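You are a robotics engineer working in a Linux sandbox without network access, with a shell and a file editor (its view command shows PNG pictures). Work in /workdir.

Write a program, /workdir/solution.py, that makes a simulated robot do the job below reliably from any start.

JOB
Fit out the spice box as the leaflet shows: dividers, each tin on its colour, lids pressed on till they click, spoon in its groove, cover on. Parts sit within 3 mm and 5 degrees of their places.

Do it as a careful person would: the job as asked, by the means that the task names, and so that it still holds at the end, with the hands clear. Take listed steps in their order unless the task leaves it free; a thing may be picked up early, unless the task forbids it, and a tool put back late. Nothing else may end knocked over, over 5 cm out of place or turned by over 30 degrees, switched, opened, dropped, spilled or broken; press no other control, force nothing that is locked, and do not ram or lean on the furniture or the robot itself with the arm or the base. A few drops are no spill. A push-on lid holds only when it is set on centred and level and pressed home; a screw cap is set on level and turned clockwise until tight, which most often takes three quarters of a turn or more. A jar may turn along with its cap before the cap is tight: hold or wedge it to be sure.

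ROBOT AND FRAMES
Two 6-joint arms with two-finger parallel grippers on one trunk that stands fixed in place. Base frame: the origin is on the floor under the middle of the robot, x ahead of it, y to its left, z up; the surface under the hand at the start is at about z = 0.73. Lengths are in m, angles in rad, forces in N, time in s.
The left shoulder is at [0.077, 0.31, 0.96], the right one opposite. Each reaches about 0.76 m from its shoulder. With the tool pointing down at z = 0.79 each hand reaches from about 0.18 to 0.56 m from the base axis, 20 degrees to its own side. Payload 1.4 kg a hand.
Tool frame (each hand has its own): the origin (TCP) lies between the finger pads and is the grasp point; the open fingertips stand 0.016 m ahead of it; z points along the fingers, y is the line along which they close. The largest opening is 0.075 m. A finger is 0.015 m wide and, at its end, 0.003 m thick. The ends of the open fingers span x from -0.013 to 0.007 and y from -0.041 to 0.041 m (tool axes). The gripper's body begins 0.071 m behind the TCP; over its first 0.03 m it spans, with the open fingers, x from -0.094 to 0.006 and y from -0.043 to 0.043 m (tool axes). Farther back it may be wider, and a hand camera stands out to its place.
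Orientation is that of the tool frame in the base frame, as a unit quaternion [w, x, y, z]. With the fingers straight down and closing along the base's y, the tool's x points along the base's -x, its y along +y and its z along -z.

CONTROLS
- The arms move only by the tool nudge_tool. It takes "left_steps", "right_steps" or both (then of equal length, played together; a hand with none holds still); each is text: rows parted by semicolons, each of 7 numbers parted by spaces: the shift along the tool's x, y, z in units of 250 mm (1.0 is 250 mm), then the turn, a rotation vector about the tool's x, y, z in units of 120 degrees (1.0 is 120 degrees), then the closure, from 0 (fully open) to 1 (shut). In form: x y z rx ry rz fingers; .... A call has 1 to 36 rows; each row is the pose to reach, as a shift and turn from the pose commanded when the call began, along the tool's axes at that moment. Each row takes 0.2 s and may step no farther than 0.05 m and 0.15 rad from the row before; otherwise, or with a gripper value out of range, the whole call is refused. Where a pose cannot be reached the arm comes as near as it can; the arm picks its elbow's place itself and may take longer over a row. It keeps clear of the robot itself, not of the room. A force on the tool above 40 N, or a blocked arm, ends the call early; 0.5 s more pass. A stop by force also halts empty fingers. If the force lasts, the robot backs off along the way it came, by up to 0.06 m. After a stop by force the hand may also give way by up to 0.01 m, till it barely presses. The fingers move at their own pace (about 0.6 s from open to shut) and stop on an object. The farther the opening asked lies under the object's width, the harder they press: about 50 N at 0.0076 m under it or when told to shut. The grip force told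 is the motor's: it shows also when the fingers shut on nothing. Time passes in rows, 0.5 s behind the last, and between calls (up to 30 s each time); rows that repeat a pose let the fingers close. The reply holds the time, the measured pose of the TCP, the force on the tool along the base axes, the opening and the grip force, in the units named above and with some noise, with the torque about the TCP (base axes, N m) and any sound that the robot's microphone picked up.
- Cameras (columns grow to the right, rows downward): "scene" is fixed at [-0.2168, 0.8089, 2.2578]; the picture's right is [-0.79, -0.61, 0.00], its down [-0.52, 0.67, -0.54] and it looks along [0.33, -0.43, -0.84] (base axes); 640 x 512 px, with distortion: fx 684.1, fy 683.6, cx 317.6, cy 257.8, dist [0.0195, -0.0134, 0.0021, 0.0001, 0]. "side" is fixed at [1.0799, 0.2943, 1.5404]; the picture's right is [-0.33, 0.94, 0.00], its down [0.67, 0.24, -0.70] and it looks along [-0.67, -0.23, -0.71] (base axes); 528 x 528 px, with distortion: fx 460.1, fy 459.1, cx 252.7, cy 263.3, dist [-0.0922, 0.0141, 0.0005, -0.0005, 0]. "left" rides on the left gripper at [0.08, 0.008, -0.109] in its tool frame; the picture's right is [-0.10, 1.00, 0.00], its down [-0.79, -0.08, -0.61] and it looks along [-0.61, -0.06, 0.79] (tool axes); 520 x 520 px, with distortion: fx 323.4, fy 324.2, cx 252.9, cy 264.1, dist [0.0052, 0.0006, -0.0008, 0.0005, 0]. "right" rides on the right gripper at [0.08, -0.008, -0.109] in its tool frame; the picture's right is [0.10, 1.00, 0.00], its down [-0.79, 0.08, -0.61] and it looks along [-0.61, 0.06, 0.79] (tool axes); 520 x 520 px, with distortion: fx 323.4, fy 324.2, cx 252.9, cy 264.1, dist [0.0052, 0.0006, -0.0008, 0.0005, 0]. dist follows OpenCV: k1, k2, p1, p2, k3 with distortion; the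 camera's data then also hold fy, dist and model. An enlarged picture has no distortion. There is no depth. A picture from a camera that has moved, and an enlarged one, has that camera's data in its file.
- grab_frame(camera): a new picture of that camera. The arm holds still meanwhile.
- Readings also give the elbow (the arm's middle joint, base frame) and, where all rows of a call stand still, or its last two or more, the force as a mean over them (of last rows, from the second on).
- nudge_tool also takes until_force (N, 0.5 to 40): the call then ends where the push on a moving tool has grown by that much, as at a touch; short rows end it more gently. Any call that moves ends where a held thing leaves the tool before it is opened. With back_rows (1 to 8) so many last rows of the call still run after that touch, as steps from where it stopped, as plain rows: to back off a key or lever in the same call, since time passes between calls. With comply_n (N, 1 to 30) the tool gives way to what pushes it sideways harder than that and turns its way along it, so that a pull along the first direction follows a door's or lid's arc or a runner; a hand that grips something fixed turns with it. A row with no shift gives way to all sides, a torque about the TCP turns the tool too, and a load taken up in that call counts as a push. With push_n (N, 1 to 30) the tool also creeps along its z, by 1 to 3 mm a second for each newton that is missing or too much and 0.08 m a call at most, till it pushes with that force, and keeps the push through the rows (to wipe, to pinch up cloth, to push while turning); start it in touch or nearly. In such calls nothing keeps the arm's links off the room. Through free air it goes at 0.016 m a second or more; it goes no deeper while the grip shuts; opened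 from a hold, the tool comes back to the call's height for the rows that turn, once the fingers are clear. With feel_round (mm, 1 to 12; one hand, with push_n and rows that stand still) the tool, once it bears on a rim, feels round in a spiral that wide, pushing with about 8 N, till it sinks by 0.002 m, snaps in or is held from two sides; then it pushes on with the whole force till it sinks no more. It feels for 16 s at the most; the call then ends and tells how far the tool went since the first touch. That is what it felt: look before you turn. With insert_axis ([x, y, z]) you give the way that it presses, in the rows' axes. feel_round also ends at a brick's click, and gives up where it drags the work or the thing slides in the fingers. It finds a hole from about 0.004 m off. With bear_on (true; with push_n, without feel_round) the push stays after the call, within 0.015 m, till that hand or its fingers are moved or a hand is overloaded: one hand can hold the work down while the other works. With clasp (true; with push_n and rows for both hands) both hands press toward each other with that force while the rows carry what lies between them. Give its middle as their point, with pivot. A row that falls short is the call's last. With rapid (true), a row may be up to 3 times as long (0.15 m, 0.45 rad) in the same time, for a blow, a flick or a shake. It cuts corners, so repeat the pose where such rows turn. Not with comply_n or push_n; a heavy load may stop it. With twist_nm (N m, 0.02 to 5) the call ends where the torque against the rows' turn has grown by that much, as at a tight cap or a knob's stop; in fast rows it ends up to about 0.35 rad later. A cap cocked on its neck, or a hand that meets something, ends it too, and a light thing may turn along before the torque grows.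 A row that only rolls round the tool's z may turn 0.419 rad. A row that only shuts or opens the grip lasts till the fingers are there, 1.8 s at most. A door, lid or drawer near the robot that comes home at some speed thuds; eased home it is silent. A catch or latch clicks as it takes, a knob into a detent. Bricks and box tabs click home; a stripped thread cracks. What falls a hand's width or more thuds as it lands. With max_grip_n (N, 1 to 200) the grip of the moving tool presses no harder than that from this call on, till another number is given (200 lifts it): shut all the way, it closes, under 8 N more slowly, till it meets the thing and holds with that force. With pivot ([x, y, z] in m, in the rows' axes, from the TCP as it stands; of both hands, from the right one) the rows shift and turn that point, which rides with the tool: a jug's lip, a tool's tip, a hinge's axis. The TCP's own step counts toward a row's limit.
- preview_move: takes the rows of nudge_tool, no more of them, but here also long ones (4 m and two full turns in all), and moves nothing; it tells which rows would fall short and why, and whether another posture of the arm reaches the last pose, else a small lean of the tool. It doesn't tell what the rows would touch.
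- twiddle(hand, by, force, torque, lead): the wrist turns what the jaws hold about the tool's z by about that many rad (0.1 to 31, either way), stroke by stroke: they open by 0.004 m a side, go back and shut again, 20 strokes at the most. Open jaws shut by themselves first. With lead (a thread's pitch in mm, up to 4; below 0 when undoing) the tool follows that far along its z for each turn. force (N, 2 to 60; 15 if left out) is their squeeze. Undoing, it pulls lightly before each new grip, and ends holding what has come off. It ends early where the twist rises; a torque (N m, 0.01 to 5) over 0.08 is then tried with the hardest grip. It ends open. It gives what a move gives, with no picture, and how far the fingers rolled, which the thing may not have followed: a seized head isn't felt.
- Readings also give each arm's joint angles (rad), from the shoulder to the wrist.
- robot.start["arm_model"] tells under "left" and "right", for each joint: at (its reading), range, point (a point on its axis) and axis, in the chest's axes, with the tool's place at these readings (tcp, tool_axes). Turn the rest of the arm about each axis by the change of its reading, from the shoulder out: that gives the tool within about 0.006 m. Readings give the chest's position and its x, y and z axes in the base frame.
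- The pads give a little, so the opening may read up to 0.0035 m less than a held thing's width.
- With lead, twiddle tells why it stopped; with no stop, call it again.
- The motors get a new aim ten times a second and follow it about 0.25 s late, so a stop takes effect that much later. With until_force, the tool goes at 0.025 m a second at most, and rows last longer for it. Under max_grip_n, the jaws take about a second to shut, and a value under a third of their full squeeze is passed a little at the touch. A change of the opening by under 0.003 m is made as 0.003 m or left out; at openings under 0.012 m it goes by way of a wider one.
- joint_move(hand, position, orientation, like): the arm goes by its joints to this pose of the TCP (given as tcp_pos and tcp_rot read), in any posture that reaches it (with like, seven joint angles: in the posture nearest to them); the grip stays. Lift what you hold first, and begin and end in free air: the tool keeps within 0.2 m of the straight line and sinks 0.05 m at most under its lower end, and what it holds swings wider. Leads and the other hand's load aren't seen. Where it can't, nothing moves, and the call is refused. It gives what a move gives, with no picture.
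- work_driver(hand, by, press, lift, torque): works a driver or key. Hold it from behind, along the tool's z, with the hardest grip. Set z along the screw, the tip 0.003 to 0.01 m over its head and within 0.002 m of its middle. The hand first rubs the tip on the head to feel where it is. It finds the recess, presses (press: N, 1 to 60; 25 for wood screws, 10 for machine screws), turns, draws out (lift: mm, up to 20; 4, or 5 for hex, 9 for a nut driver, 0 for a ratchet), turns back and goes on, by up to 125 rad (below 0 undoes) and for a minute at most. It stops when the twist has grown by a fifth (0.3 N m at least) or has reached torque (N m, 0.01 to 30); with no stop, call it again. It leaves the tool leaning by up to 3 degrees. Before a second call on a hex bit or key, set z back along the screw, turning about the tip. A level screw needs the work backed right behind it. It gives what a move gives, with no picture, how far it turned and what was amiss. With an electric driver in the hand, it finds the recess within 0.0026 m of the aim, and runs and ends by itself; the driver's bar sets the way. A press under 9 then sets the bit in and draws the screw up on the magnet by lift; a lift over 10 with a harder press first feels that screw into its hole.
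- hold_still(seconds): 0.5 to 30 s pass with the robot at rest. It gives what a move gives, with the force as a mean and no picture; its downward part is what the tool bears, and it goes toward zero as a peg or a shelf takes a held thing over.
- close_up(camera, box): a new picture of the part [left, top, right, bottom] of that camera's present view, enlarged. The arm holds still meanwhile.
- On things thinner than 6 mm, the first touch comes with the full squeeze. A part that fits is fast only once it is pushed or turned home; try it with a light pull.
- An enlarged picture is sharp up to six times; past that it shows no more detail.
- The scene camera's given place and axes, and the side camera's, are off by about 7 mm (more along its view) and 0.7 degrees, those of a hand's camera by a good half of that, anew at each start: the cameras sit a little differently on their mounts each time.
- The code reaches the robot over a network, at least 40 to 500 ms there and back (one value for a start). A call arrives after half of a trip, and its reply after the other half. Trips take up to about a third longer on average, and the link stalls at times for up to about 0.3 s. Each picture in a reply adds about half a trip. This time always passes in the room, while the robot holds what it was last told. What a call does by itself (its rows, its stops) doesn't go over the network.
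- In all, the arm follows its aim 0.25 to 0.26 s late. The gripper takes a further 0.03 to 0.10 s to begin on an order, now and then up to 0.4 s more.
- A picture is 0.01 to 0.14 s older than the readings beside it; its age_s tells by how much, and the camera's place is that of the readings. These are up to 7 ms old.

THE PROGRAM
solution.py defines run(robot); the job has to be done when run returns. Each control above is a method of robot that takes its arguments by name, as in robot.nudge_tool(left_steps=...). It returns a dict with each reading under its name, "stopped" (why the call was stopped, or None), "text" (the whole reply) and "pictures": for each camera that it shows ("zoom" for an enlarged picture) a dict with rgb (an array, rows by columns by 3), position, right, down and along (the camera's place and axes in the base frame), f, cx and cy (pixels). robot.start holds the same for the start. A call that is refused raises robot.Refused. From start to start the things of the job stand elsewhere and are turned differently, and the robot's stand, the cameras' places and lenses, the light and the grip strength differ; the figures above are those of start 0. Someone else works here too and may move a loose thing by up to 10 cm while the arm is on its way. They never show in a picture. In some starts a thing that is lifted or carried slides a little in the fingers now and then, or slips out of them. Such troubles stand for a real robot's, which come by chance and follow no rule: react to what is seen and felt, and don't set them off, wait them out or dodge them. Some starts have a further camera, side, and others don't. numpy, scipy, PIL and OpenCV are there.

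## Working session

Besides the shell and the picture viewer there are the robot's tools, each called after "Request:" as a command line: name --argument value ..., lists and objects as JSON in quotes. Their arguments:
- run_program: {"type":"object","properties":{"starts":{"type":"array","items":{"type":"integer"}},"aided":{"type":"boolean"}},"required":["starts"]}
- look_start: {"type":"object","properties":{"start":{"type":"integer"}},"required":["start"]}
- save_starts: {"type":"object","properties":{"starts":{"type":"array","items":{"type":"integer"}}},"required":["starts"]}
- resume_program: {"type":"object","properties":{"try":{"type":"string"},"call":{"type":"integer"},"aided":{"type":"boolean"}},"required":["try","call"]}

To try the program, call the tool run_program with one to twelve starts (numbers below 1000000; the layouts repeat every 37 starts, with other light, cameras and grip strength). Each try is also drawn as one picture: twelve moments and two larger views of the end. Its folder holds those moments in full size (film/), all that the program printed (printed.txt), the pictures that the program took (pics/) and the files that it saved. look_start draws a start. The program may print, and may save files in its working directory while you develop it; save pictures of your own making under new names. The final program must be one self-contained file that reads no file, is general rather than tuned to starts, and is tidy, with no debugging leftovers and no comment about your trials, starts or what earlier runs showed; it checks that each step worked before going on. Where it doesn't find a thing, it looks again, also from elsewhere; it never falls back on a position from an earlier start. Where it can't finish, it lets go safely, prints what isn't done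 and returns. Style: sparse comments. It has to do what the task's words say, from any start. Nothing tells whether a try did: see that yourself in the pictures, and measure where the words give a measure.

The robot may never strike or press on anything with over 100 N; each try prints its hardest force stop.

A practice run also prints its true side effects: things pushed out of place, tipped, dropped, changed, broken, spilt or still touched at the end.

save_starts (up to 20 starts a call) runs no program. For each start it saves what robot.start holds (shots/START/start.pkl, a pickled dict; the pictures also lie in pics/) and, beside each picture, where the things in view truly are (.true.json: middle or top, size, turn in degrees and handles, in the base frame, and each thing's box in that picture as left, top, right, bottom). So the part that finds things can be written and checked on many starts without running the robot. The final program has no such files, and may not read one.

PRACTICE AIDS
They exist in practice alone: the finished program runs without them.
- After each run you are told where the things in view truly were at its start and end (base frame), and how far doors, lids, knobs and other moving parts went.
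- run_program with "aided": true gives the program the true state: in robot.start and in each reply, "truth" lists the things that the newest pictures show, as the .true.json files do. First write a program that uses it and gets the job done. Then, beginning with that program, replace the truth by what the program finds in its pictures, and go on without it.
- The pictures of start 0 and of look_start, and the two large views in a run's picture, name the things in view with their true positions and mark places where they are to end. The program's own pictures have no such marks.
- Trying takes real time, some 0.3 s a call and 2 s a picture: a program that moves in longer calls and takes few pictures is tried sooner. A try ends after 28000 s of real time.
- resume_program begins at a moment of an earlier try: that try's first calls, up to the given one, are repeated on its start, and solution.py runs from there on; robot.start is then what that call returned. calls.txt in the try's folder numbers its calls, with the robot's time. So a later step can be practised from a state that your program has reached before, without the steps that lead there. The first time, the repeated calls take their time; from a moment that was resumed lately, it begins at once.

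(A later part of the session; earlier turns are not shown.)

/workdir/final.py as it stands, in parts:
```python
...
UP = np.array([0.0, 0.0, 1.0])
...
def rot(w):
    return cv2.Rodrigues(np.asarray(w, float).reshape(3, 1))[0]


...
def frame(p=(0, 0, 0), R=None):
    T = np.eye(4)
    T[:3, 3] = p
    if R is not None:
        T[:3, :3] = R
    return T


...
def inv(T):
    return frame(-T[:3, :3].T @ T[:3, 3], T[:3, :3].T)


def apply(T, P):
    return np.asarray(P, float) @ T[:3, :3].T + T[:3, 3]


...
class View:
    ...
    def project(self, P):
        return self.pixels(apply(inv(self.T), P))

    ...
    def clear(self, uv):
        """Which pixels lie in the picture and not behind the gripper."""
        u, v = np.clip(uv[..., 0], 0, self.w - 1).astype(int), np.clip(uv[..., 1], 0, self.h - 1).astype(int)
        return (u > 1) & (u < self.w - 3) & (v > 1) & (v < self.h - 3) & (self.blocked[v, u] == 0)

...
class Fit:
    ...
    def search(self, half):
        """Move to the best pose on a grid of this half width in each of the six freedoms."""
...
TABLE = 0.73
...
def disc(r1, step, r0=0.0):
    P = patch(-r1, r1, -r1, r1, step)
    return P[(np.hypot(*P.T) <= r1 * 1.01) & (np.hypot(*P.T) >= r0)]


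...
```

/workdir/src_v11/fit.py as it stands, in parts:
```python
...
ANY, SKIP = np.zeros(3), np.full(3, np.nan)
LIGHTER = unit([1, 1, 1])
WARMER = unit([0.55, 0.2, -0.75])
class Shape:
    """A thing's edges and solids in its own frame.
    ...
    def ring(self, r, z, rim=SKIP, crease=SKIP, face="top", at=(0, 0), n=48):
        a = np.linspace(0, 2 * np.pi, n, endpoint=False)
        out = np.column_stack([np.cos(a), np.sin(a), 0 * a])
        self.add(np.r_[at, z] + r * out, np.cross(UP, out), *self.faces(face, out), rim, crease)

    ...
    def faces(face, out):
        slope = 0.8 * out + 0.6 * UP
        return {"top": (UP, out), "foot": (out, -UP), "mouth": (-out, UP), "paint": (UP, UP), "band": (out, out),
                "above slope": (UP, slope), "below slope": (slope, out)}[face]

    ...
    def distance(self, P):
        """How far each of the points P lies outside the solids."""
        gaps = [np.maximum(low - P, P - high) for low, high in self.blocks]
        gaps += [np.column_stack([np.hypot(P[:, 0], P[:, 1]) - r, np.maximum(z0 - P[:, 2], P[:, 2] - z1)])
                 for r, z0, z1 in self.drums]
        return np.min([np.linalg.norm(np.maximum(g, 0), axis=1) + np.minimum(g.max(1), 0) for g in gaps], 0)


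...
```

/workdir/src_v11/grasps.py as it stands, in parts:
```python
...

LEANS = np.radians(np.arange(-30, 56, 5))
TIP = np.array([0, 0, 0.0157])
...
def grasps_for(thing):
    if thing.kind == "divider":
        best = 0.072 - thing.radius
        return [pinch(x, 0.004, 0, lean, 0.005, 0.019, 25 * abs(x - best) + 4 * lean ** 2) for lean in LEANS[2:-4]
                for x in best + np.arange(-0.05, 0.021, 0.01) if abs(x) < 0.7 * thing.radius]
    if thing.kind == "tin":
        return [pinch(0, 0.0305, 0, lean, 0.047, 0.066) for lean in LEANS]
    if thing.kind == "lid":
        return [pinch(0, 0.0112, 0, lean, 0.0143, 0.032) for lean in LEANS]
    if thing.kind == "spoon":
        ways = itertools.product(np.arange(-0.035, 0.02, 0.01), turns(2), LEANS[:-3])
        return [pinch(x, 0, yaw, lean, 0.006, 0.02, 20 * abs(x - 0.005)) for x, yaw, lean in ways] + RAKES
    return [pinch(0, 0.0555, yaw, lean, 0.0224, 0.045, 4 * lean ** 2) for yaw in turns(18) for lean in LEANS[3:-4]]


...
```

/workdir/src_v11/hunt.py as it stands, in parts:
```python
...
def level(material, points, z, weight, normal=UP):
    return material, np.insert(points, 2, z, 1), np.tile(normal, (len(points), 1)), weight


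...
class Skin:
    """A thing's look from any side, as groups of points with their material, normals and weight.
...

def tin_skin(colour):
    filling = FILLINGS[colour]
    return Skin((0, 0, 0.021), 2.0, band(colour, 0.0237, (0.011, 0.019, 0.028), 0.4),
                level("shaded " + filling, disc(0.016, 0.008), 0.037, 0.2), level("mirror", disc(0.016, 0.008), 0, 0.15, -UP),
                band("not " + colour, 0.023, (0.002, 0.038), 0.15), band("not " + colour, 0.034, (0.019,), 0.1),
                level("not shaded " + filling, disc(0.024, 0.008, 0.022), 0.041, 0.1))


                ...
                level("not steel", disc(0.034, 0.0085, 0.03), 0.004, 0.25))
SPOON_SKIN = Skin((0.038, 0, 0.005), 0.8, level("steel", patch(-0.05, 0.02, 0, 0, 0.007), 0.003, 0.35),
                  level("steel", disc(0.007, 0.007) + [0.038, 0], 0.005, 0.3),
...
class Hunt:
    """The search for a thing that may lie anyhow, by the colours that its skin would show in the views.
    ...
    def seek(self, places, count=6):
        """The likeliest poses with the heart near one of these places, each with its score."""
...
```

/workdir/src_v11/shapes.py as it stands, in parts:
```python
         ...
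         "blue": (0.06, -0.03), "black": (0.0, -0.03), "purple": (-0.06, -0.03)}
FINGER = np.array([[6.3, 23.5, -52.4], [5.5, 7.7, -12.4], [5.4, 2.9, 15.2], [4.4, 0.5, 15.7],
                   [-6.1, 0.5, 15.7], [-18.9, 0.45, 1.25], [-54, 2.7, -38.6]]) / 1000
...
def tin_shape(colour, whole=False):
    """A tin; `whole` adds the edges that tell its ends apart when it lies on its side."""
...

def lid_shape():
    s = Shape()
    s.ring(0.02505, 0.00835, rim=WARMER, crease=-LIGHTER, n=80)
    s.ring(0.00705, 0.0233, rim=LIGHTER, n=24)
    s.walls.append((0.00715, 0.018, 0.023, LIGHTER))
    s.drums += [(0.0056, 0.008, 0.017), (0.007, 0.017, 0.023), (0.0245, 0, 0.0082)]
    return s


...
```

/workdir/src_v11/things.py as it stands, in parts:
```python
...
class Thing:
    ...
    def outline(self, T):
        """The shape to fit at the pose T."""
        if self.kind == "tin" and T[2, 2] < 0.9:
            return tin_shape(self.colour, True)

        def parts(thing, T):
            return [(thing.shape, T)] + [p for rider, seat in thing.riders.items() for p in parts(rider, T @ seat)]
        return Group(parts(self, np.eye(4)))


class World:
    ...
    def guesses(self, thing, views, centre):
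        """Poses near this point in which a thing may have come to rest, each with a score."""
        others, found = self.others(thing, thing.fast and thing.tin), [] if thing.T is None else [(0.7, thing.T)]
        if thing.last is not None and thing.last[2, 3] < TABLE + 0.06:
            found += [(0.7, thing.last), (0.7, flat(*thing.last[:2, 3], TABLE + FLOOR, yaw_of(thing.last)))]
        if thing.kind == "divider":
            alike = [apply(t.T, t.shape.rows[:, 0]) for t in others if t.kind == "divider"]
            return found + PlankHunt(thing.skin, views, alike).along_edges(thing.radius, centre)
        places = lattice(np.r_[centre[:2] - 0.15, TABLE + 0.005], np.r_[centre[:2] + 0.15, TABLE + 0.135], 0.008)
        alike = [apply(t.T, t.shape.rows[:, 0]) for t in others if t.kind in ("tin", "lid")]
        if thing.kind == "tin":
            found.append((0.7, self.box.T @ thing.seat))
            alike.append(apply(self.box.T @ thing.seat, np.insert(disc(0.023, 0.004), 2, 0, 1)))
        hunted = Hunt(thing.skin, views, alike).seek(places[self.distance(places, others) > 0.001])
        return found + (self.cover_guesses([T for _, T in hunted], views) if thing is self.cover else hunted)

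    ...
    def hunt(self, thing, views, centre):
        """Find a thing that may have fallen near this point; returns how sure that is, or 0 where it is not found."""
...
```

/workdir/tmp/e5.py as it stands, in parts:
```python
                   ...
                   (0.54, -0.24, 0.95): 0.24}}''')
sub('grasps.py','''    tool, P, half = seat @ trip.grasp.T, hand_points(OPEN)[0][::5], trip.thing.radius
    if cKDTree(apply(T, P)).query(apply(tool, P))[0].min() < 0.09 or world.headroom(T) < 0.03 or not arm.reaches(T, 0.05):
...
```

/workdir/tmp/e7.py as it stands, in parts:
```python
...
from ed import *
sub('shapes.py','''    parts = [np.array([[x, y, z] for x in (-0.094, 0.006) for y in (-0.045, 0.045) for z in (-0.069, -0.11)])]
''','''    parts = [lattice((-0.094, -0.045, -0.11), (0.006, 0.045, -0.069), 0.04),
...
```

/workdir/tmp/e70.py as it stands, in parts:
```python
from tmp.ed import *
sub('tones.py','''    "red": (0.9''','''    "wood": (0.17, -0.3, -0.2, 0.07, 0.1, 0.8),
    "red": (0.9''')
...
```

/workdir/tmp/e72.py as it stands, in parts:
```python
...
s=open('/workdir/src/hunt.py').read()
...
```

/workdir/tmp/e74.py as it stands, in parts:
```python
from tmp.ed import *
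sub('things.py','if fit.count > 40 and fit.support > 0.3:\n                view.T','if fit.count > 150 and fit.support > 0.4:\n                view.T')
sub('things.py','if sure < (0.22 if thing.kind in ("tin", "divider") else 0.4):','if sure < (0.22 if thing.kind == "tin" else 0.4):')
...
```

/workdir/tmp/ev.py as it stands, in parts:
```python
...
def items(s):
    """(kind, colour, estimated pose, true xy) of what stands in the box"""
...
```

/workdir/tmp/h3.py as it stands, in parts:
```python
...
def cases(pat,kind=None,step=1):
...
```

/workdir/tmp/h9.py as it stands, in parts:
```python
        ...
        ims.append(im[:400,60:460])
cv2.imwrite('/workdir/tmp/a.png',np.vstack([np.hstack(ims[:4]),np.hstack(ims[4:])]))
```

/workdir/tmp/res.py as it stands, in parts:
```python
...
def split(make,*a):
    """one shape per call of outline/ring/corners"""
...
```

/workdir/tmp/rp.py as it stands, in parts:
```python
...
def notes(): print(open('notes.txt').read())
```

```bash
cd /workdir && for d in runs/046_start{0,1,12,3,6}; do echo $d; grep ' find lid\|DROP lid\|lid.*not found' $d/notes.txt | cut -c1-100| head -12; done; cat tmp/h1.py | head -30; cat > tmp/l1.py <<'E'
from tmp.h3 import *
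L=np.array([.405,-.238,TABLE+.018]); ims=[]
for d,c,W,th,V,centre,tr in cases('069_start179','lid'):
    for v in V:
        uv=v.project(L[None])[0]
        if v.clear(uv[None])[0] and apply(inv(v.T),L)[2]>.05 and len(ims)<10:
            u,w=uv.astype(int); im=cv2.copyMakeBorder(v.rgb,60,60,60,60,0)[w+5:w+115,u+5:u+115]
            ims.append(cv2.putText(cv2.resize(im[:,:,::-1],(330,330),interpolation=cv2.INTER_CUBIC),str(c),(5,20),0,.6,(0,255,255)))
ims+=[0*ims[0]]*(-len(ims)%5)
cv2.imwrite('tmp/a.png',np.vstack([np.hstack(ims[k:k+5]) for k in range(0,len(ims),5)]))
E
PYTHONPATH=. ./py tmp/l1.py
```

```text
runs/046_start0
DROP lid of the black tin c 535
 find lid of the black tin 0 2 0.80 0.81 False c 541
DROP lid of the green tin c 658
 find lid of the green tin 0 2 0.95 0.89 False c 664
runs/046_start1
DROP lid of the green tin c 352
DROP lid of the blue tin c 362
 find lid of the blue tin 0 2 0.00 0.00 False c 369
 find lid of the blue tin 1 4 0.24 0.00 False c 373
 find lid of the blue tin 2 6 0.24 0.25 True c 377
 find lid of the blue tin 0 2 0.00 0.00 False c 384
 find lid of the blue tin 1 4 0.21 0.00 False c 388
 find lid of the blue tin 2 6 0.00 0.25 True c 392
 find lid of the blue tin 0 2 0.00 0.00 False c 399
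 find lid of the blue tin 1 4 0.00 0.00 False c 403
 find lid of the blue tin 2 6 0.00 0.00 False c 407
 find lid of the blue tin 3 8 0.00 0.00 False c 411
runs/046_start12
DROP lid of the red tin c 419
DROP lid of the black tin c 431
 find lid of the black tin 0 2 0.94 0.90 False c 437
DROP lid of the green tin c 531
 find lid of the green tin 0 2 0.93 0.80 False c 538
 find lid of the red tin 0 2 0.00 0.00 False c 587
 find lid of the red tin 1 4 0.90 0.90 False c 591
runs/046_start3
DROP lid of the blue tin c 367
 find lid of the blue tin 0 2 0.92 0.88 False c 373
DROP lid of the red tin c 441
 find lid of the red tin 0 2 0.00 0.27 True c 448
 find lid of the red tin 0 2 0.00 0.28 True c 569
 find lid of the red tin 0 2 0.22 0.30 True c 576
 find lid of the red tin 0 2 0.00 0.33 True c 585
 find lid of the red tin 0 2 0.00 0.30 True c 597
 find lid of the red tin 0 2 0.00 0.31 True c 606
DROP lid of the yellow tin c 627
 find lid of the yellow tin 0 2 0.90 0.82 False c 633
DROP lid of the purple tin c 702
runs/046_start6
DROP lid of the blue tin c 444
 find lid of the blue tin 0 2 0.87 0.86 False c 450
DROP lid of the purple tin c 489
 find lid of the purple tin 0 2 0.00 0.67 True c 495
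 find lid of the green tin 0 2 0.48 0.90 True c 583
DROP lid of the green tin c 590
 find lid of the green tin 0 2 0.00 0.24 True c 596
 find lid of the green tin 0 2 0.00 0.00 False c 603
 find lid of the green tin 1 4 0.00 0.00 False c 607
 find lid of the green tin 2 6 0.00 0.28 True c 611
 find lid of the green tin 0 2 0.00 0.00 False c 686
 find lid of the green tin 1 4 0.00 0.00 False c 690
from tmp.rp import *; from tmp.ck import at
import sys
NAMES=dict(red='cinnamon',yellow='ginger',green='cardamom',blue='fennel',black='pepper',purple='cloves')
def views_at(J,run,c,n=2):
    P=Player(glob.glob(f'/workdir/runs/{run}*')[0]); out=[]
    for i in sorted(P.pic):
        if i+P.base<=c and P.L[i][0]=='grab_frame': out.append(i)
    V=[]
    for i in out[-n:]:
        v=View(loadpic(P.pic[i])); a=J.arms[P.L[i][1]['camera']=='right']; a.skew=np.eye(4); v.arm=a; v.opening=0; a.place(v); V.append(v)
    return V,P.L[out[-1]][2].get('truth')
if __name__=='__main__':
  os.chdir('/workdir/tmp')
  for run,ck,name,c in [a.split(',') for a in sys.argv[1:]]:
    J=at(run,ck); W=J.world; th=[t for t in W.parts if t.name.startswith(name)][0]; V,tr=views_at(J,run,int(c)); W.take(th); th.last=None
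    tt=[t for t in tr if NAMES.get(name,name) in t['name']][0]; print(run,tt['centre'],tt['yaw'],tt['tilt']); W.tried=[]; t0=time.time()
    print(W.hunt(th,V,np.array(tt['centre'])+[.03,-.02,0]),th.astray,'%.1fs'%(time.time()-t0))
    for score, worth, gap, T, fits in W.tried: print("   guess %.2f %.2f gap %.0f" % (score, worth, gap * 1e3), apply(T,[0,0,.021 if th.kind=='tin' else .003]) * 1e3, "tilt %.0f yaw %.0f" % (np.degrees(np.arccos(T[2, 2])),np.degrees(yaw_of(T))), *["%.2f/%d" % (f.support, f.count) for f in fits])Traceback (most recent call last):
  File "/workdir/tmp/l1.py", line 1, in <module>
    from tmp.h3 import *
  File "/workdir/tmp/h3.py", line 2, in <module>
    from tmp.h1 import *
  File "/workdir/tmp/h1.py", line 1, in <module>
    from tmp.rp import *; from tmp.ck import at
    ^^^^^^^^^^^^^^^^^^^^
  File "/workdir/tmp/rp.py", line 3, in <module>
    from devkit import *; from job import *; import devkit, json, contextlib
                          ^^^^^^^^^^^^^^^^^
  File "/workdir/src/job.py", line 1, in <module>
    from calib import *  #dev
    ^^^^^^^^^^^^^^^^^^^
  File "/workdir/src/calib.py", line 1, in <module>
    from arm import *  #dev
    ^^^^^^^^^^^^^^^^^
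  File "/workdir/src/arm.py", line 1, in <module>
    from kin import *  #dev
    ^^^^^^^^^^^^^^^^^
  File "/workdir/src/kin.py", line 1, in <module>
    from core import *  #dev
    ^^^^^^^^^^^^^^^^^^
  File "/workdir/src/core.py", line 6, in <module>
    import cv2
ModuleNotFoundError: No module named 'cv2'
```

View /workdir/tmp/a.png

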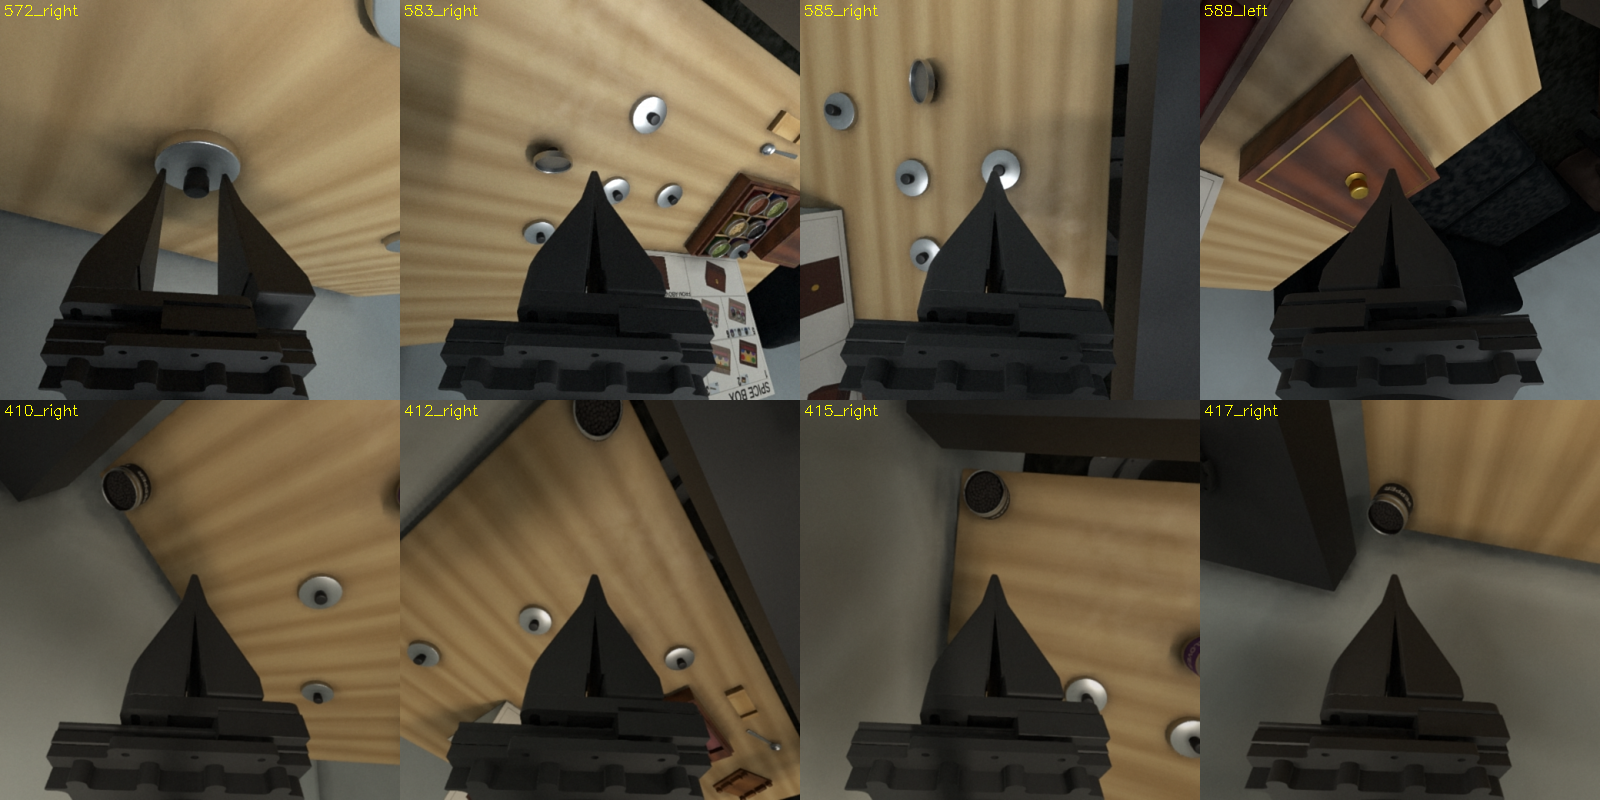

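```bash
cd /workdir && cat py; sed -i '1i import sys; sys.path.insert(0,"/workdir")' tmp/l1.py; ./py tmp/l1.py
```

```text
#!/bin/bash
cd /workdir; PYTHONPATH=$PYTHONPATH:/workdir:/workdir/src exec python "$@"
```

View /workdir/tmp/a.png

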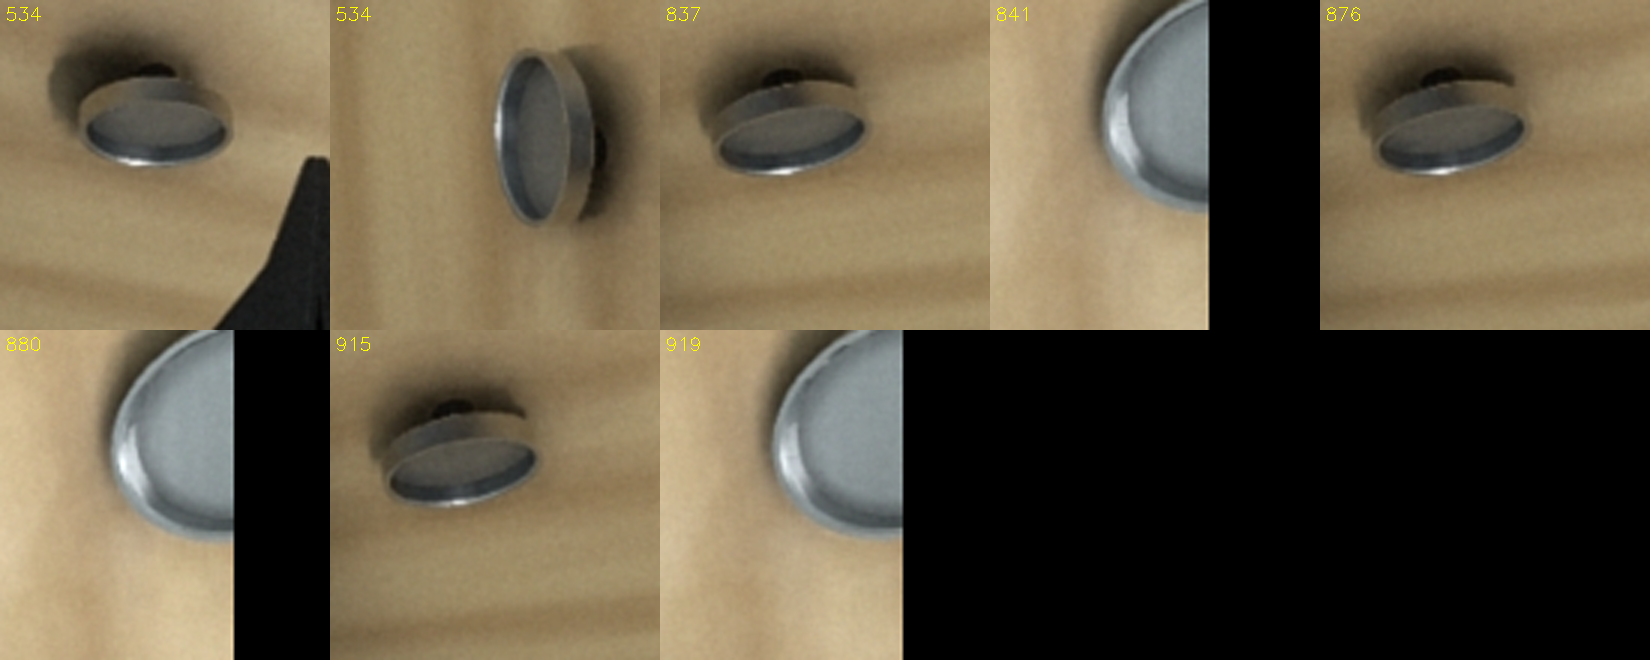

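```bash
cd /workdir && cat > tmp/sl3.py <<'E'
import glob,re,numpy as np,collections
R=collections.defaultdict(list)
for f in sorted(glob.glob('runs/0[456]*/notes.txt')):
    if f.split('/')[1][:3] in('040','041','042','043','044','045','046','066','067'): continue
    t=open(f).read()
    if 'DROP' in t: continue
    for blk in re.split(r'\n(?=(?:lid|\w+ tin|spoon|cover|long|short)\b[^\n]* cost )',t):
        h=blk.split('\n')[0]; k='lid' if h.startswith('lid') else 'tin' if ' tin ' in h else None
        m=re.search(r' down (\S+) \[(.*)\]\n trim \d+ (\S+) (\S+) (\S+)',blk)
        if k and m and ' grip ' in blk and 'inside' not in h: R[k].append((float(m[5]),float(m[2].split(',')[2]),'lost its hold' in blk,f[5:17],h))
for k,v in R.items():
    z=np.array([x[0] for x in v]); lost=np.array([x[2] for x in v]); print(k,len(v),lost.sum())
    for a,b in zip([-9,-6,-4,-3,-2,-1,0,1],[-6,-4,-3,-2,-1,0,1,9]): s=(z>=a)&(z<b); print('  ',a,b,s.sum(),lost[s].sum())
for x in R['lid']:
    if x[0]<-3: print(x[:4],x[4][-52:-18])
E
./py tmp/sl3.py
```

```text
tin 422 22
   -9 -6 0 0
   -6 -4 0 0
   -4 -3 0 0
   -3 -2 0 0
   -2 -1 26 2
   -1 0 133 9
   0 1 186 8
   1 9 77 3
lid 392 1
   -9 -6 0 0
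   -6 -4 8 0
   -4 -3 8 1
   -3 -2 13 0
   -2 -1 26 0
   -1 0 89 0
   0 1 186 0
   1 9 62 0
(-3.3, 8.2, False, '047_start46/') al cost 1.25 lean 25 bend 2.18 0.8
(-4.7, 9.4, False, '047_start50/') al cost 1.27 lean 25 bend 2.05 0.8
(-4.5, 10.8, False, '047_start60/') nal cost 0.12 lean 5 bend 1.82 1.2
(-3.2, 7.4, False, '047_start60/') al cost 0.30 lean 0 bend 1.74 1.06
(-3.6, 7.5, False, '047_start60/') al cost 0.42 lean 5 bend 1.63 0.96
(-5.5, 16.1, False, '048_start66/') al cost 1.01 lean 25 bend 2.43 0.9
(-6.0, 14.7, False, '048_start68/') al cost 1.08 lean 25 bend 2.38 0.9
(-5.0, 11.4, False, '051_start117') al cost 0.69 lean 20 bend 2.21 0.9
(-3.8, 9.4, False, '065_start154') al cost 0.70 lean 20 bend 2.20 0.9
(-5.1, 10.8, False, '065_start161') al cost 1.23 lean 25 bend 2.04 0.8
(-4.0, 8.5, False, '065_start164') al cost 0.56 lean 10 bend 2.31 0.9
(-3.9, 9.7, False, '065_start165') l cost 1.47 lean 30 bend 1.98 0.97
(-5.5, 12.0, False, '069_start171') l cost 0.76 lean 20 bend 2.15 0.92
(-3.4, 6.6, True, '069_start179') al cost 1.14 lean 25 bend 2.37 0.9
(-4.3, 10.4, False, '069_start182') l cost 0.70 lean 20 bend 2.11 0.97
(-3.6, 7.2, False, '069_start188') al cost 0.71 lean 20 bend 2.25 0.9
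```

```bash
cd /workdir && cat > tmp/e80.py <<'E'
from tmp.ed import *
sub('grasps.py','np.arange(-30, 56, 5)','np.arange(-45, 56, 5)')
sub('grasps.py','LEANS[2:-4]','LEANS[5:-4]')
sub('grasps.py','LEANS[:-3]','LEANS[3:-3]')
sub('grasps.py','LEANS[3:-4]','LEANS[6:-4]')
sub('tones.py','    "paper"','    "dull steel": (0.02, -0.03, -0.4, 0.08, 0.12, 0.55),\n    "paper"')
sub('shapes.py','''def lid_shape():
    s = Shape()
    s.ring(0.02505, 0.00835, rim=WARMER, crease=-LIGHTER, n=80)
    s.ring(0.00705, 0.0233, rim=LIGHTER, n=24)
    s.walls.append((0.00715, 0.018, 0.023, LIGHTER))
''','''def lid_shape(overturned=False):
    s = Shape()
    s.ring(0.02505, 0.00835, rim=ANY if overturned else WARMER, crease=-LIGHTER, n=80)
    if overturned:
        s.ring(0.025, 0, rim=ANY, face="foot", n=80)
        s.ring(0.0229, -0.0001, crease=-LIGHTER, rim=-LIGHTER, face="hollow", n=80)
    else:
        s.ring(0.00705, 0.0233, rim=LIGHTER, n=24)
        s.walls.append((0.00715, 0.018, 0.023, LIGHTER))
''')
sub('shapes.py','FINGER =','# How a lid lies on its knob and its rim.\nOVERTURNED = frame([0, 0, 0.0225], rot([0, 2.447, 0]))\nFINGER =')
sub('fit.py','''"band": (out, out),
                "above''','''"band": (out, out),
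                "hollow": (-UP, -out), "above''')
sub('hunt.py','''

def tin_skin(''','''
    def posed(self, T):
        groups = [(material, apply(T, P), N @ T[:3, :3].T, weight) for material, P, N, weight in self.groups]
        return Skin(apply(T, self.heart), self.tumble, *groups)


def tin_skin(''')
sub('hunt.py','SPOON_SKIN =','''HOLLOW_SKIN = Skin((0, 0, 0), 0.3, level("dull steel", disc(0.02, 0.006), 0, 0.5, -UP),
                   level("dull steel", disc(0.0225, 0.004, 0.019), 0, 0.25, -UP),
                   level("not dull steel", disc(0.032, 0.006, 0.028), 0, 0.25, -UP)).posed(OVERTURNED)
SPOON_SKIN =''')
sub('things.py','''            return tin_shape(self.colour, True)
''','''            return tin_shape(self.colour, True)
        if self.kind == "lid" and T[2, 2] < 0:
            return lid_shape(True)
''')
sub('things.py','''        hunted = Hunt(thing.skin, views, alike).seek(places[self.distance(places, others) > 0.001])
''','''        places = places[self.distance(places, others) > 0.001]
        if thing.kind == "lid" and not thing.fast:
            low = places[places[:, 2] < TABLE + 0.08]
            found += [(score, T @ OVERTURNED) for score, T in Hunt(HOLLOW_SKIN, views, alike).seek(low, 4)]
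        hunted = Hunt(thing.skin, views, alike).seek(places)
''')
E
./py tmp/e80.py; cat > tmp/l2.py <<'E'
from tmp.h3 import *
ims=[]
for n,(d,c,W,th,V,centre,tr) in enumerate(cases(sys.argv[1],'lid')):
    if len(sys.argv)>2 and c not in map(int,sys.argv[2:]): continue
    W.tried=[]; sure=W.hunt(th,V,centre); b=sorted(W.tried,key=lambda x:-x[1])
    print(d[4:],c,'sure %.2f'%sure,*['%.2f(%.2f) %s t%.0f a%.0f %s;'%(x[1],x[0],np.rint((x[3][:3,3]-UP*TABLE)*1e3).astype(int),np.degrees(np.arccos(x[3][2,2])),np.degrees(np.arctan2(x[3][1,2],x[3][0,2])),' '.join('%.2f/%d'%(f.support,f.count) for f in x[4])) for x in b[:2]],flush=True)
    if b[0][1]>.25 and b[0][3][2,2]<0:
      for v,f in zip(V,b[0][4]):
        if not f.count: continue
        u,w=v.project(f.T[None,:3,3])[0].astype(int); im=cv2.resize(cv2.copyMakeBorder(v.rgb,60,60,60,60,0)[w+20:w+100,u+20:u+100][:,:,::-1],(320,320),interpolation=cv2.INTER_CUBIC)
        for p,g in zip(v.project(apply(f.T,f.traces[0].P)),f.good): cv2.circle(im,tuple(np.rint((p-[u-40,w-40]+.5)*4).astype(int)),1,(0,255,0) if g else (255,0,255),-1)
        ims.append(im)
ims=ims[:15]; ims+=[0*ims[0]]*(-len(ims)%5)
cv2.imwrite('tmp/a.png',np.vstack([np.hstack(ims[k:k+5]) for k in range(0,len(ims),5)]))
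E
time ./py tmp/l2.py 069_start179 534 540 544 548 552 557 829 833 837 841 2>&1 | cut -c1-250
```

```text
start179 534 sure 0.72 0.72(0.93) [ 392 -245   18] t142 a-174 0.80/126 0.85/133; 0.72(0.92) [ 392 -245   19] t142 a-174 0.81/127 0.85/134;
start179 540 sure 0.00 0.27(0.83) [494 289  76] t150 a-141 0.30/18 0.39/52; 0.00(0.84) [487 289  82] t146 a-145 0.27/17 0.38/60;
start179 544 sure 0.00 0.17(0.87) [550 325  35] t136 a82 0.28/42 0.14/22; 0.14(0.58) [583 274  88] t23 a-52 0.47/20 0.18/17;
start179 548 sure 0.00 0.00(0.89) [173  49  64] t141 a-130 0.00/0 0.16/13; 0.00(0.89) [173   2  63] t140 a-136 0.00/0 0.17/14;
start179 552 sure 0.00 0.34(0.75) [544 231  21] t135 a179 1.00/34 0.37/49; 0.32(0.75) [537 185  32] t134 a158 0.49/37 0.45/67;
start179 557 sure 0.00 0.20(0.60) [385 -27  40] t135 a-73 0.38/60 0.34/50; 0.20(0.62) [388 -21  26] t138 a-57 0.28/43 0.41/65;
start179 829 sure 0.00 0.00(0.64) [292  69  70] t99 a17 0.00/0 0.59/76; 0.00(0.60) [293  46  89] t113 a8 0.00/0 0.50/69;
start179 833 sure 0.00 0.24(0.81) [532  56  45] t134 a159 0.34/54 0.30/47; 0.24(0.80) [537  66  38] t132 a161 0.36/56 0.29/38;
start179 837 sure 0.00 0.17(0.81) [ 311 -443   34] t146 a118 0.20/22 0.25/37; 0.00(0.82) [ 291 -438   83] t146 a118 0.19/15 0.08/6;
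start179 841 sure 0.00 0.27(0.85) [ 660 -442   26] t144 a63 0.19/17 0.51/48; 0.13(0.69) [ 680 -454   15] t71 a90 0.21/14 0.26/9;
real	0m53.762s
user	0m51.104s
sys	0m2.733s
```

View /workdir/tmp/a.png

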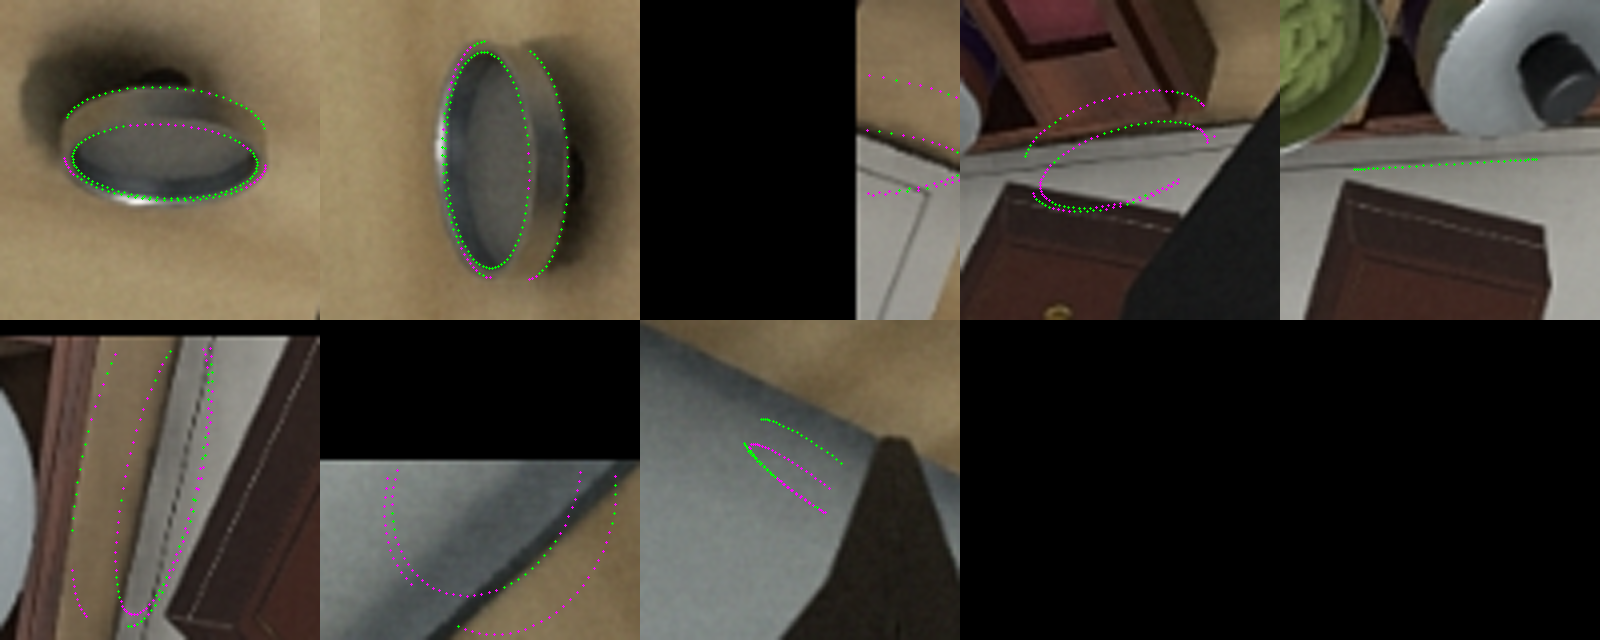

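```bash
cd /workdir && ls && wc -l src/*.py && cat tmp/e80.py
```

```text
__pycache__
aims.py
build.py
ck
ck_old
dev0.py
dev1.py
devkit.py
drops.py
dry.py
dv.py
final.py
lg.py
off.py
pics
pipeline.py
py
runs
shots
solution.py
src
src_v1
src_v10
src_v11
src_v2
src_v3
src_v4
src_v5
src_v6
src_v7
src_v8
src_v9
start0
tmp
   286 src/arm.py
    57 src/calib.py
   150 src/core.py
   107 src/find.py
   217 src/fit.py
   188 src/grasps.py
   169 src/hunt.py
   894 src/job.py
    80 src/kin.py
    14 src/main.py
    51 src/plan0.py
   196 src/shapes.py
   299 src/things.py
    55 src/tones.py
  2763 total
from tmp.ed import *
sub('grasps.py','np.arange(-30, 56, 5)','np.arange(-45, 56, 5)')
sub('grasps.py','LEANS[2:-4]','LEANS[5:-4]')
sub('grasps.py','LEANS[:-3]','LEANS[3:-3]')
sub('grasps.py','LEANS[3:-4]','LEANS[6:-4]')
sub('tones.py','    "paper"','    "dull steel": (0.02, -0.03, -0.4, 0.08, 0.12, 0.55),\n    "paper"')
sub('shapes.py','''def lid_shape():
    s = Shape()
    s.ring(0.02505, 0.00835, rim=WARMER, crease=-LIGHTER, n=80)
    s.ring(0.00705, 0.0233, rim=LIGHTER, n=24)
    s.walls.append((0.00715, 0.018, 0.023, LIGHTER))
''','''def lid_shape(overturned=False):
    s = Shape()
    s.ring(0.02505, 0.00835, rim=ANY if overturned else WARMER, crease=-LIGHTER, n=80)
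    if overturned:
        s.ring(0.025, 0, rim=ANY, face="foot", n=80)
        s.ring(0.0229, -0.0001, crease=-LIGHTER, rim=-LIGHTER, face="hollow", n=80)
    else:
        s.ring(0.00705, 0.0233, rim=LIGHTER, n=24)
        s.walls.append((0.00715, 0.018, 0.023, LIGHTER))
''')
sub('shapes.py','FINGER =','# How a lid lies on its knob and its rim.\nOVERTURNED = frame([0, 0, 0.0225], rot([0, 2.447, 0]))\nFINGER =')
sub('fit.py','''"band": (out, out),
                "above''','''"band": (out, out),
                "hollow": (-UP, -out), "above''')
sub('hunt.py','''

def tin_skin(''','''
    def posed(self, T):
        groups = [(material, apply(T, P), N @ T[:3, :3].T, weight) for material, P, N, weight in self.groups]
        return Skin(apply(T, self.heart), self.tumble, *groups)


def tin_skin(''')
sub('hunt.py','SPOON_SKIN =','''HOLLOW_SKIN = Skin((0, 0, 0), 0.3, level("dull steel", disc(0.02, 0.006), 0, 0.5, -UP),
                   level("dull steel", disc(0.0225, 0.004, 0.019), 0, 0.25, -UP),
                   level("not dull steel", disc(0.032, 0.006, 0.028), 0, 0.25, -UP)).posed(OVERTURNED)
SPOON_SKIN =''')
sub('things.py','''            return tin_shape(self.colour, True)
''','''            return tin_shape(self.colour, True)
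        if self.kind == "lid" and T[2, 2] < 0:
            return lid_shape(True)
''')
sub('things.py','''        hunted = Hunt(thing.skin, views, alike).seek(places[self.distance(places, others) > 0.001])
''','''        places = places[self.distance(places, others) > 0.001]
        if thing.kind == "lid" and not thing.fast:
            low = places[places[:, 2] < TABLE + 0.08]
            found += [(score, T @ OVERTURNED) for score, T in Hunt(HOLLOW_SKIN, views, alike).seek(low, 4)]
        hunted = Hunt(thing.skin, views, alike).seek(places)
''')
```

```bash
cd /workdir && cat pipeline.py devkit.py build.py
```

```text
import sys; sys.path.insert(0,'/workdir')
from devkit import *
from job import *
@harness
def run(R):
    J=begin(R)
    try: J.work()
    except Trouble as t: print('STOPPED',t)
    J.leave()
    print('left:',[t.name for t in J.world.todo()])
import sys; sys.path.insert(0,'/workdir'); sys.path.insert(0,'/workdir/src')
import pickle, time
class Rec:
    """logs every call"""
    def __init__(s,robot):
        s._r=robot; s.base=0; s.start=robot.start; s.Refused=robot.Refused
        s.log=[('start',{},{k:v for k,v in robot.start.items() if k!='pictures'},0)]; s.t0=time.time()
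    def __getattr__(s,name):
        def f(**k):
            r=getattr(s._r,name)(**k)
            s.log.append((name,k,{a:b for a,b in r.items() if a!='pictures'},time.time()-s.t0)); return r
        return f
    def count(s): return len(s.log)-1+s.base
    def save(s): pickle.dump(s.log,open('log.pkl','wb'))
import os, glob, traceback, numpy as np
np.set_printoptions(precision=1,suppress=True,linewidth=170)
def key(r): return '_'.join('%.4f'%v for v in [r['t']/100,*r['left_tcp_pos'],*r['right_tcp_pos']])
def checkpoint(job,name):
    """pickle the job with the number of calls made so far"""
    R=job.link.robot
    if R.log[-1][0] in('grab_frame','close_up'): job.link.call('hold_still',seconds=.5)
    job.debug=None; job.world.tried=[]
    if job.trip is not None: job.trip.views=None
    job.__dict__.pop('after',None)
    for a in job.arms:
        if a.lens is not None: a.lens=__import__('copy').copy(a.lens); a.lens.rgb=a.lens.img=a.lens.tones=a.lens.blocked=None
    job.link.robot=None; last=job.link.last; job.link.last={k:v for k,v in last.items() if k not in('pictures','truth')}
    n=len(R.log)-1+R.base; os.makedirs('/workdir/ck',exist_ok=True)
    pickle.dump((job,n,name),open(f'/workdir/ck/{key(last)}.pkl','wb')); job.link.robot=R; job.link.last=last
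    print(f'{name}@{n}',end=' ',flush=True)
def restore(R):
    if R.start['t']==0: return None
    vec=lambda k:np.array(k.split('_'),float); me=vec(key(R.start))
    f=min(glob.glob('/workdir/ck/*.pkl'),key=lambda f:np.linalg.norm(vec(os.path.basename(f)[:-4])-me)); print('restored, off by %.4f'%np.linalg.norm(vec(os.path.basename(f)[:-4])-me))
    job,R.base,name=pickle.load(open(f,'rb')); job.link.robot=R; job.link.last=R.start; job.stage=name; job.world.__dict__.setdefault('edge',job.world.__dict__.get('wall')); return job
def mm(d): return ' '.join(f'{v:.1f}' for v in np.r_[np.asarray(d[:3])*1e3,np.degrees(d[3:])])
def harness(f):
    def run(robot):
        R=Rec(robot)
        try: f(R)
        except Exception: print('\n'.join(traceback.format_exc().splitlines()[-7:]))
        finally: R.save()
    return run
def refresh(J):
    """take shapes, grasps and the like from the current code"""
    import job
    class S: start=J.start0; Refused=Exception
    N=job.Job(S())
    for a,b in zip(J.world.things,N.world.things):
        for k,v in b.__dict__.items():
            if k not in('T','done','riders','last','tin','fast','tries') and not (a.kind=='lid' and k in('seat','name')) or k not in a.__dict__: a.__dict__[k]=v
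    for a,b in [(J,N),(J.link,N.link),(J.world,N.world),*zip(J.arms,N.arms)]:
        for k,v in b.__dict__.items(): a.__dict__.setdefault(k,v)
    for a in J.arms:
        if a.lens is None: a.look()
def begin(R):
    import job
    J=restore(R)
    if J is None:
        J=job.Job(R); J.start0={k:v for k,v in R.start.items() if k not in('pictures','truth')}; J.survey(); checkpoint(J,'S')
    else: refresh(J)
    job.Job.after=lambda s,t: t.done and checkpoint(s,t.kind[0]+str(s.world.parts.index(t)))
    return J

def note(*words): print(*words,file=open('notes.txt','a'))
def snap(job,fits):
    import cv2
    from core import apply
    ims={}
    for f in fits:
        k=0
        for t in getattr(f,'traces',[]):
            im=ims.setdefault(id(t.view),np.ascontiguousarray((255*(t.view.img[:,:,::-1]/255)**.75).astype(np.uint8)))
            g=f.good[k:k+len(t.P)] if f.count else np.zeros(len(t.P),bool); k+=len(t.P)
            uv=t.view.project(apply(f.T,t.P)) if f is fits[-1] else t.uv
            for (u,v),ok in zip(np.rint(uv).astype(int),g):
                if 0<=v<im.shape[0] and 0<=u<im.shape[1]: im[v,u]=((0,255,0) if ok else (255,0,255)) if f is fits[-1] else ((255,255,0) if ok else (0,0,255))
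    if ims: cv2.imwrite('d%04d.png'%job.link.robot.count(),np.hstack([cv2.resize(i,(520,520)) for i in ims.values()]))
def which(R):
    d=[np.linalg.norm(np.r_[R.start['left_tcp_pos'],R.start['right_tcp_pos']]-v) for v in np.load('/workdir/tmp/homes.npy')]
    return int(np.argmin(d))
import re
HEAD='''"""Fit out the spice box: dividers, tins, lids, spoon and cover.

Things are found by their colours and then placed exactly by fitting their edges in the hand cameras' pictures.
One hand carries each part while the other one's camera watches it go into the box.
"""
'''
PARTS=[('core','Geometry and pictures'),('kin','Kinematics'),('fit','Fitting shapes to pictures'),('tones','Colours'),('shapes','Shapes'),
 ('find','Seeking things'),('hunt','Seeking things that have fallen'),('things','The things on the table'),('arm','Moving an arm'),('calib','Calibration'),('plan0','Poses to look from'),('grasps','Grasps'),('job','The job'),('main',None)]
out=HEAD
for k,(name,title) in enumerate(PARTS):
    lines=[l for l in open(f'/workdir/src/{name}.py').read().split('\n') if not l.rstrip().endswith('#dev')]
    text='\n'.join(lines).strip('\n')+'\n'
    if k==0:
        i=text.index('\nUP ='); out+=text[:i]+f'\n# {title}\n'+text[i:]
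    else:
        out+='\n\n'+(f'# {title}\n\n' if title else '')+text
out=re.sub(r'\n{4,}','\n\n\n',out)
assert '#dev' not in out and 'note(' not in out and 'self.said' not in out
compile(out,'solution.py','exec'); open('/workdir/final.py','w').write(out); print(out.count('\n'),'lines; longest',max(map(len,out.split('\n'))))
```

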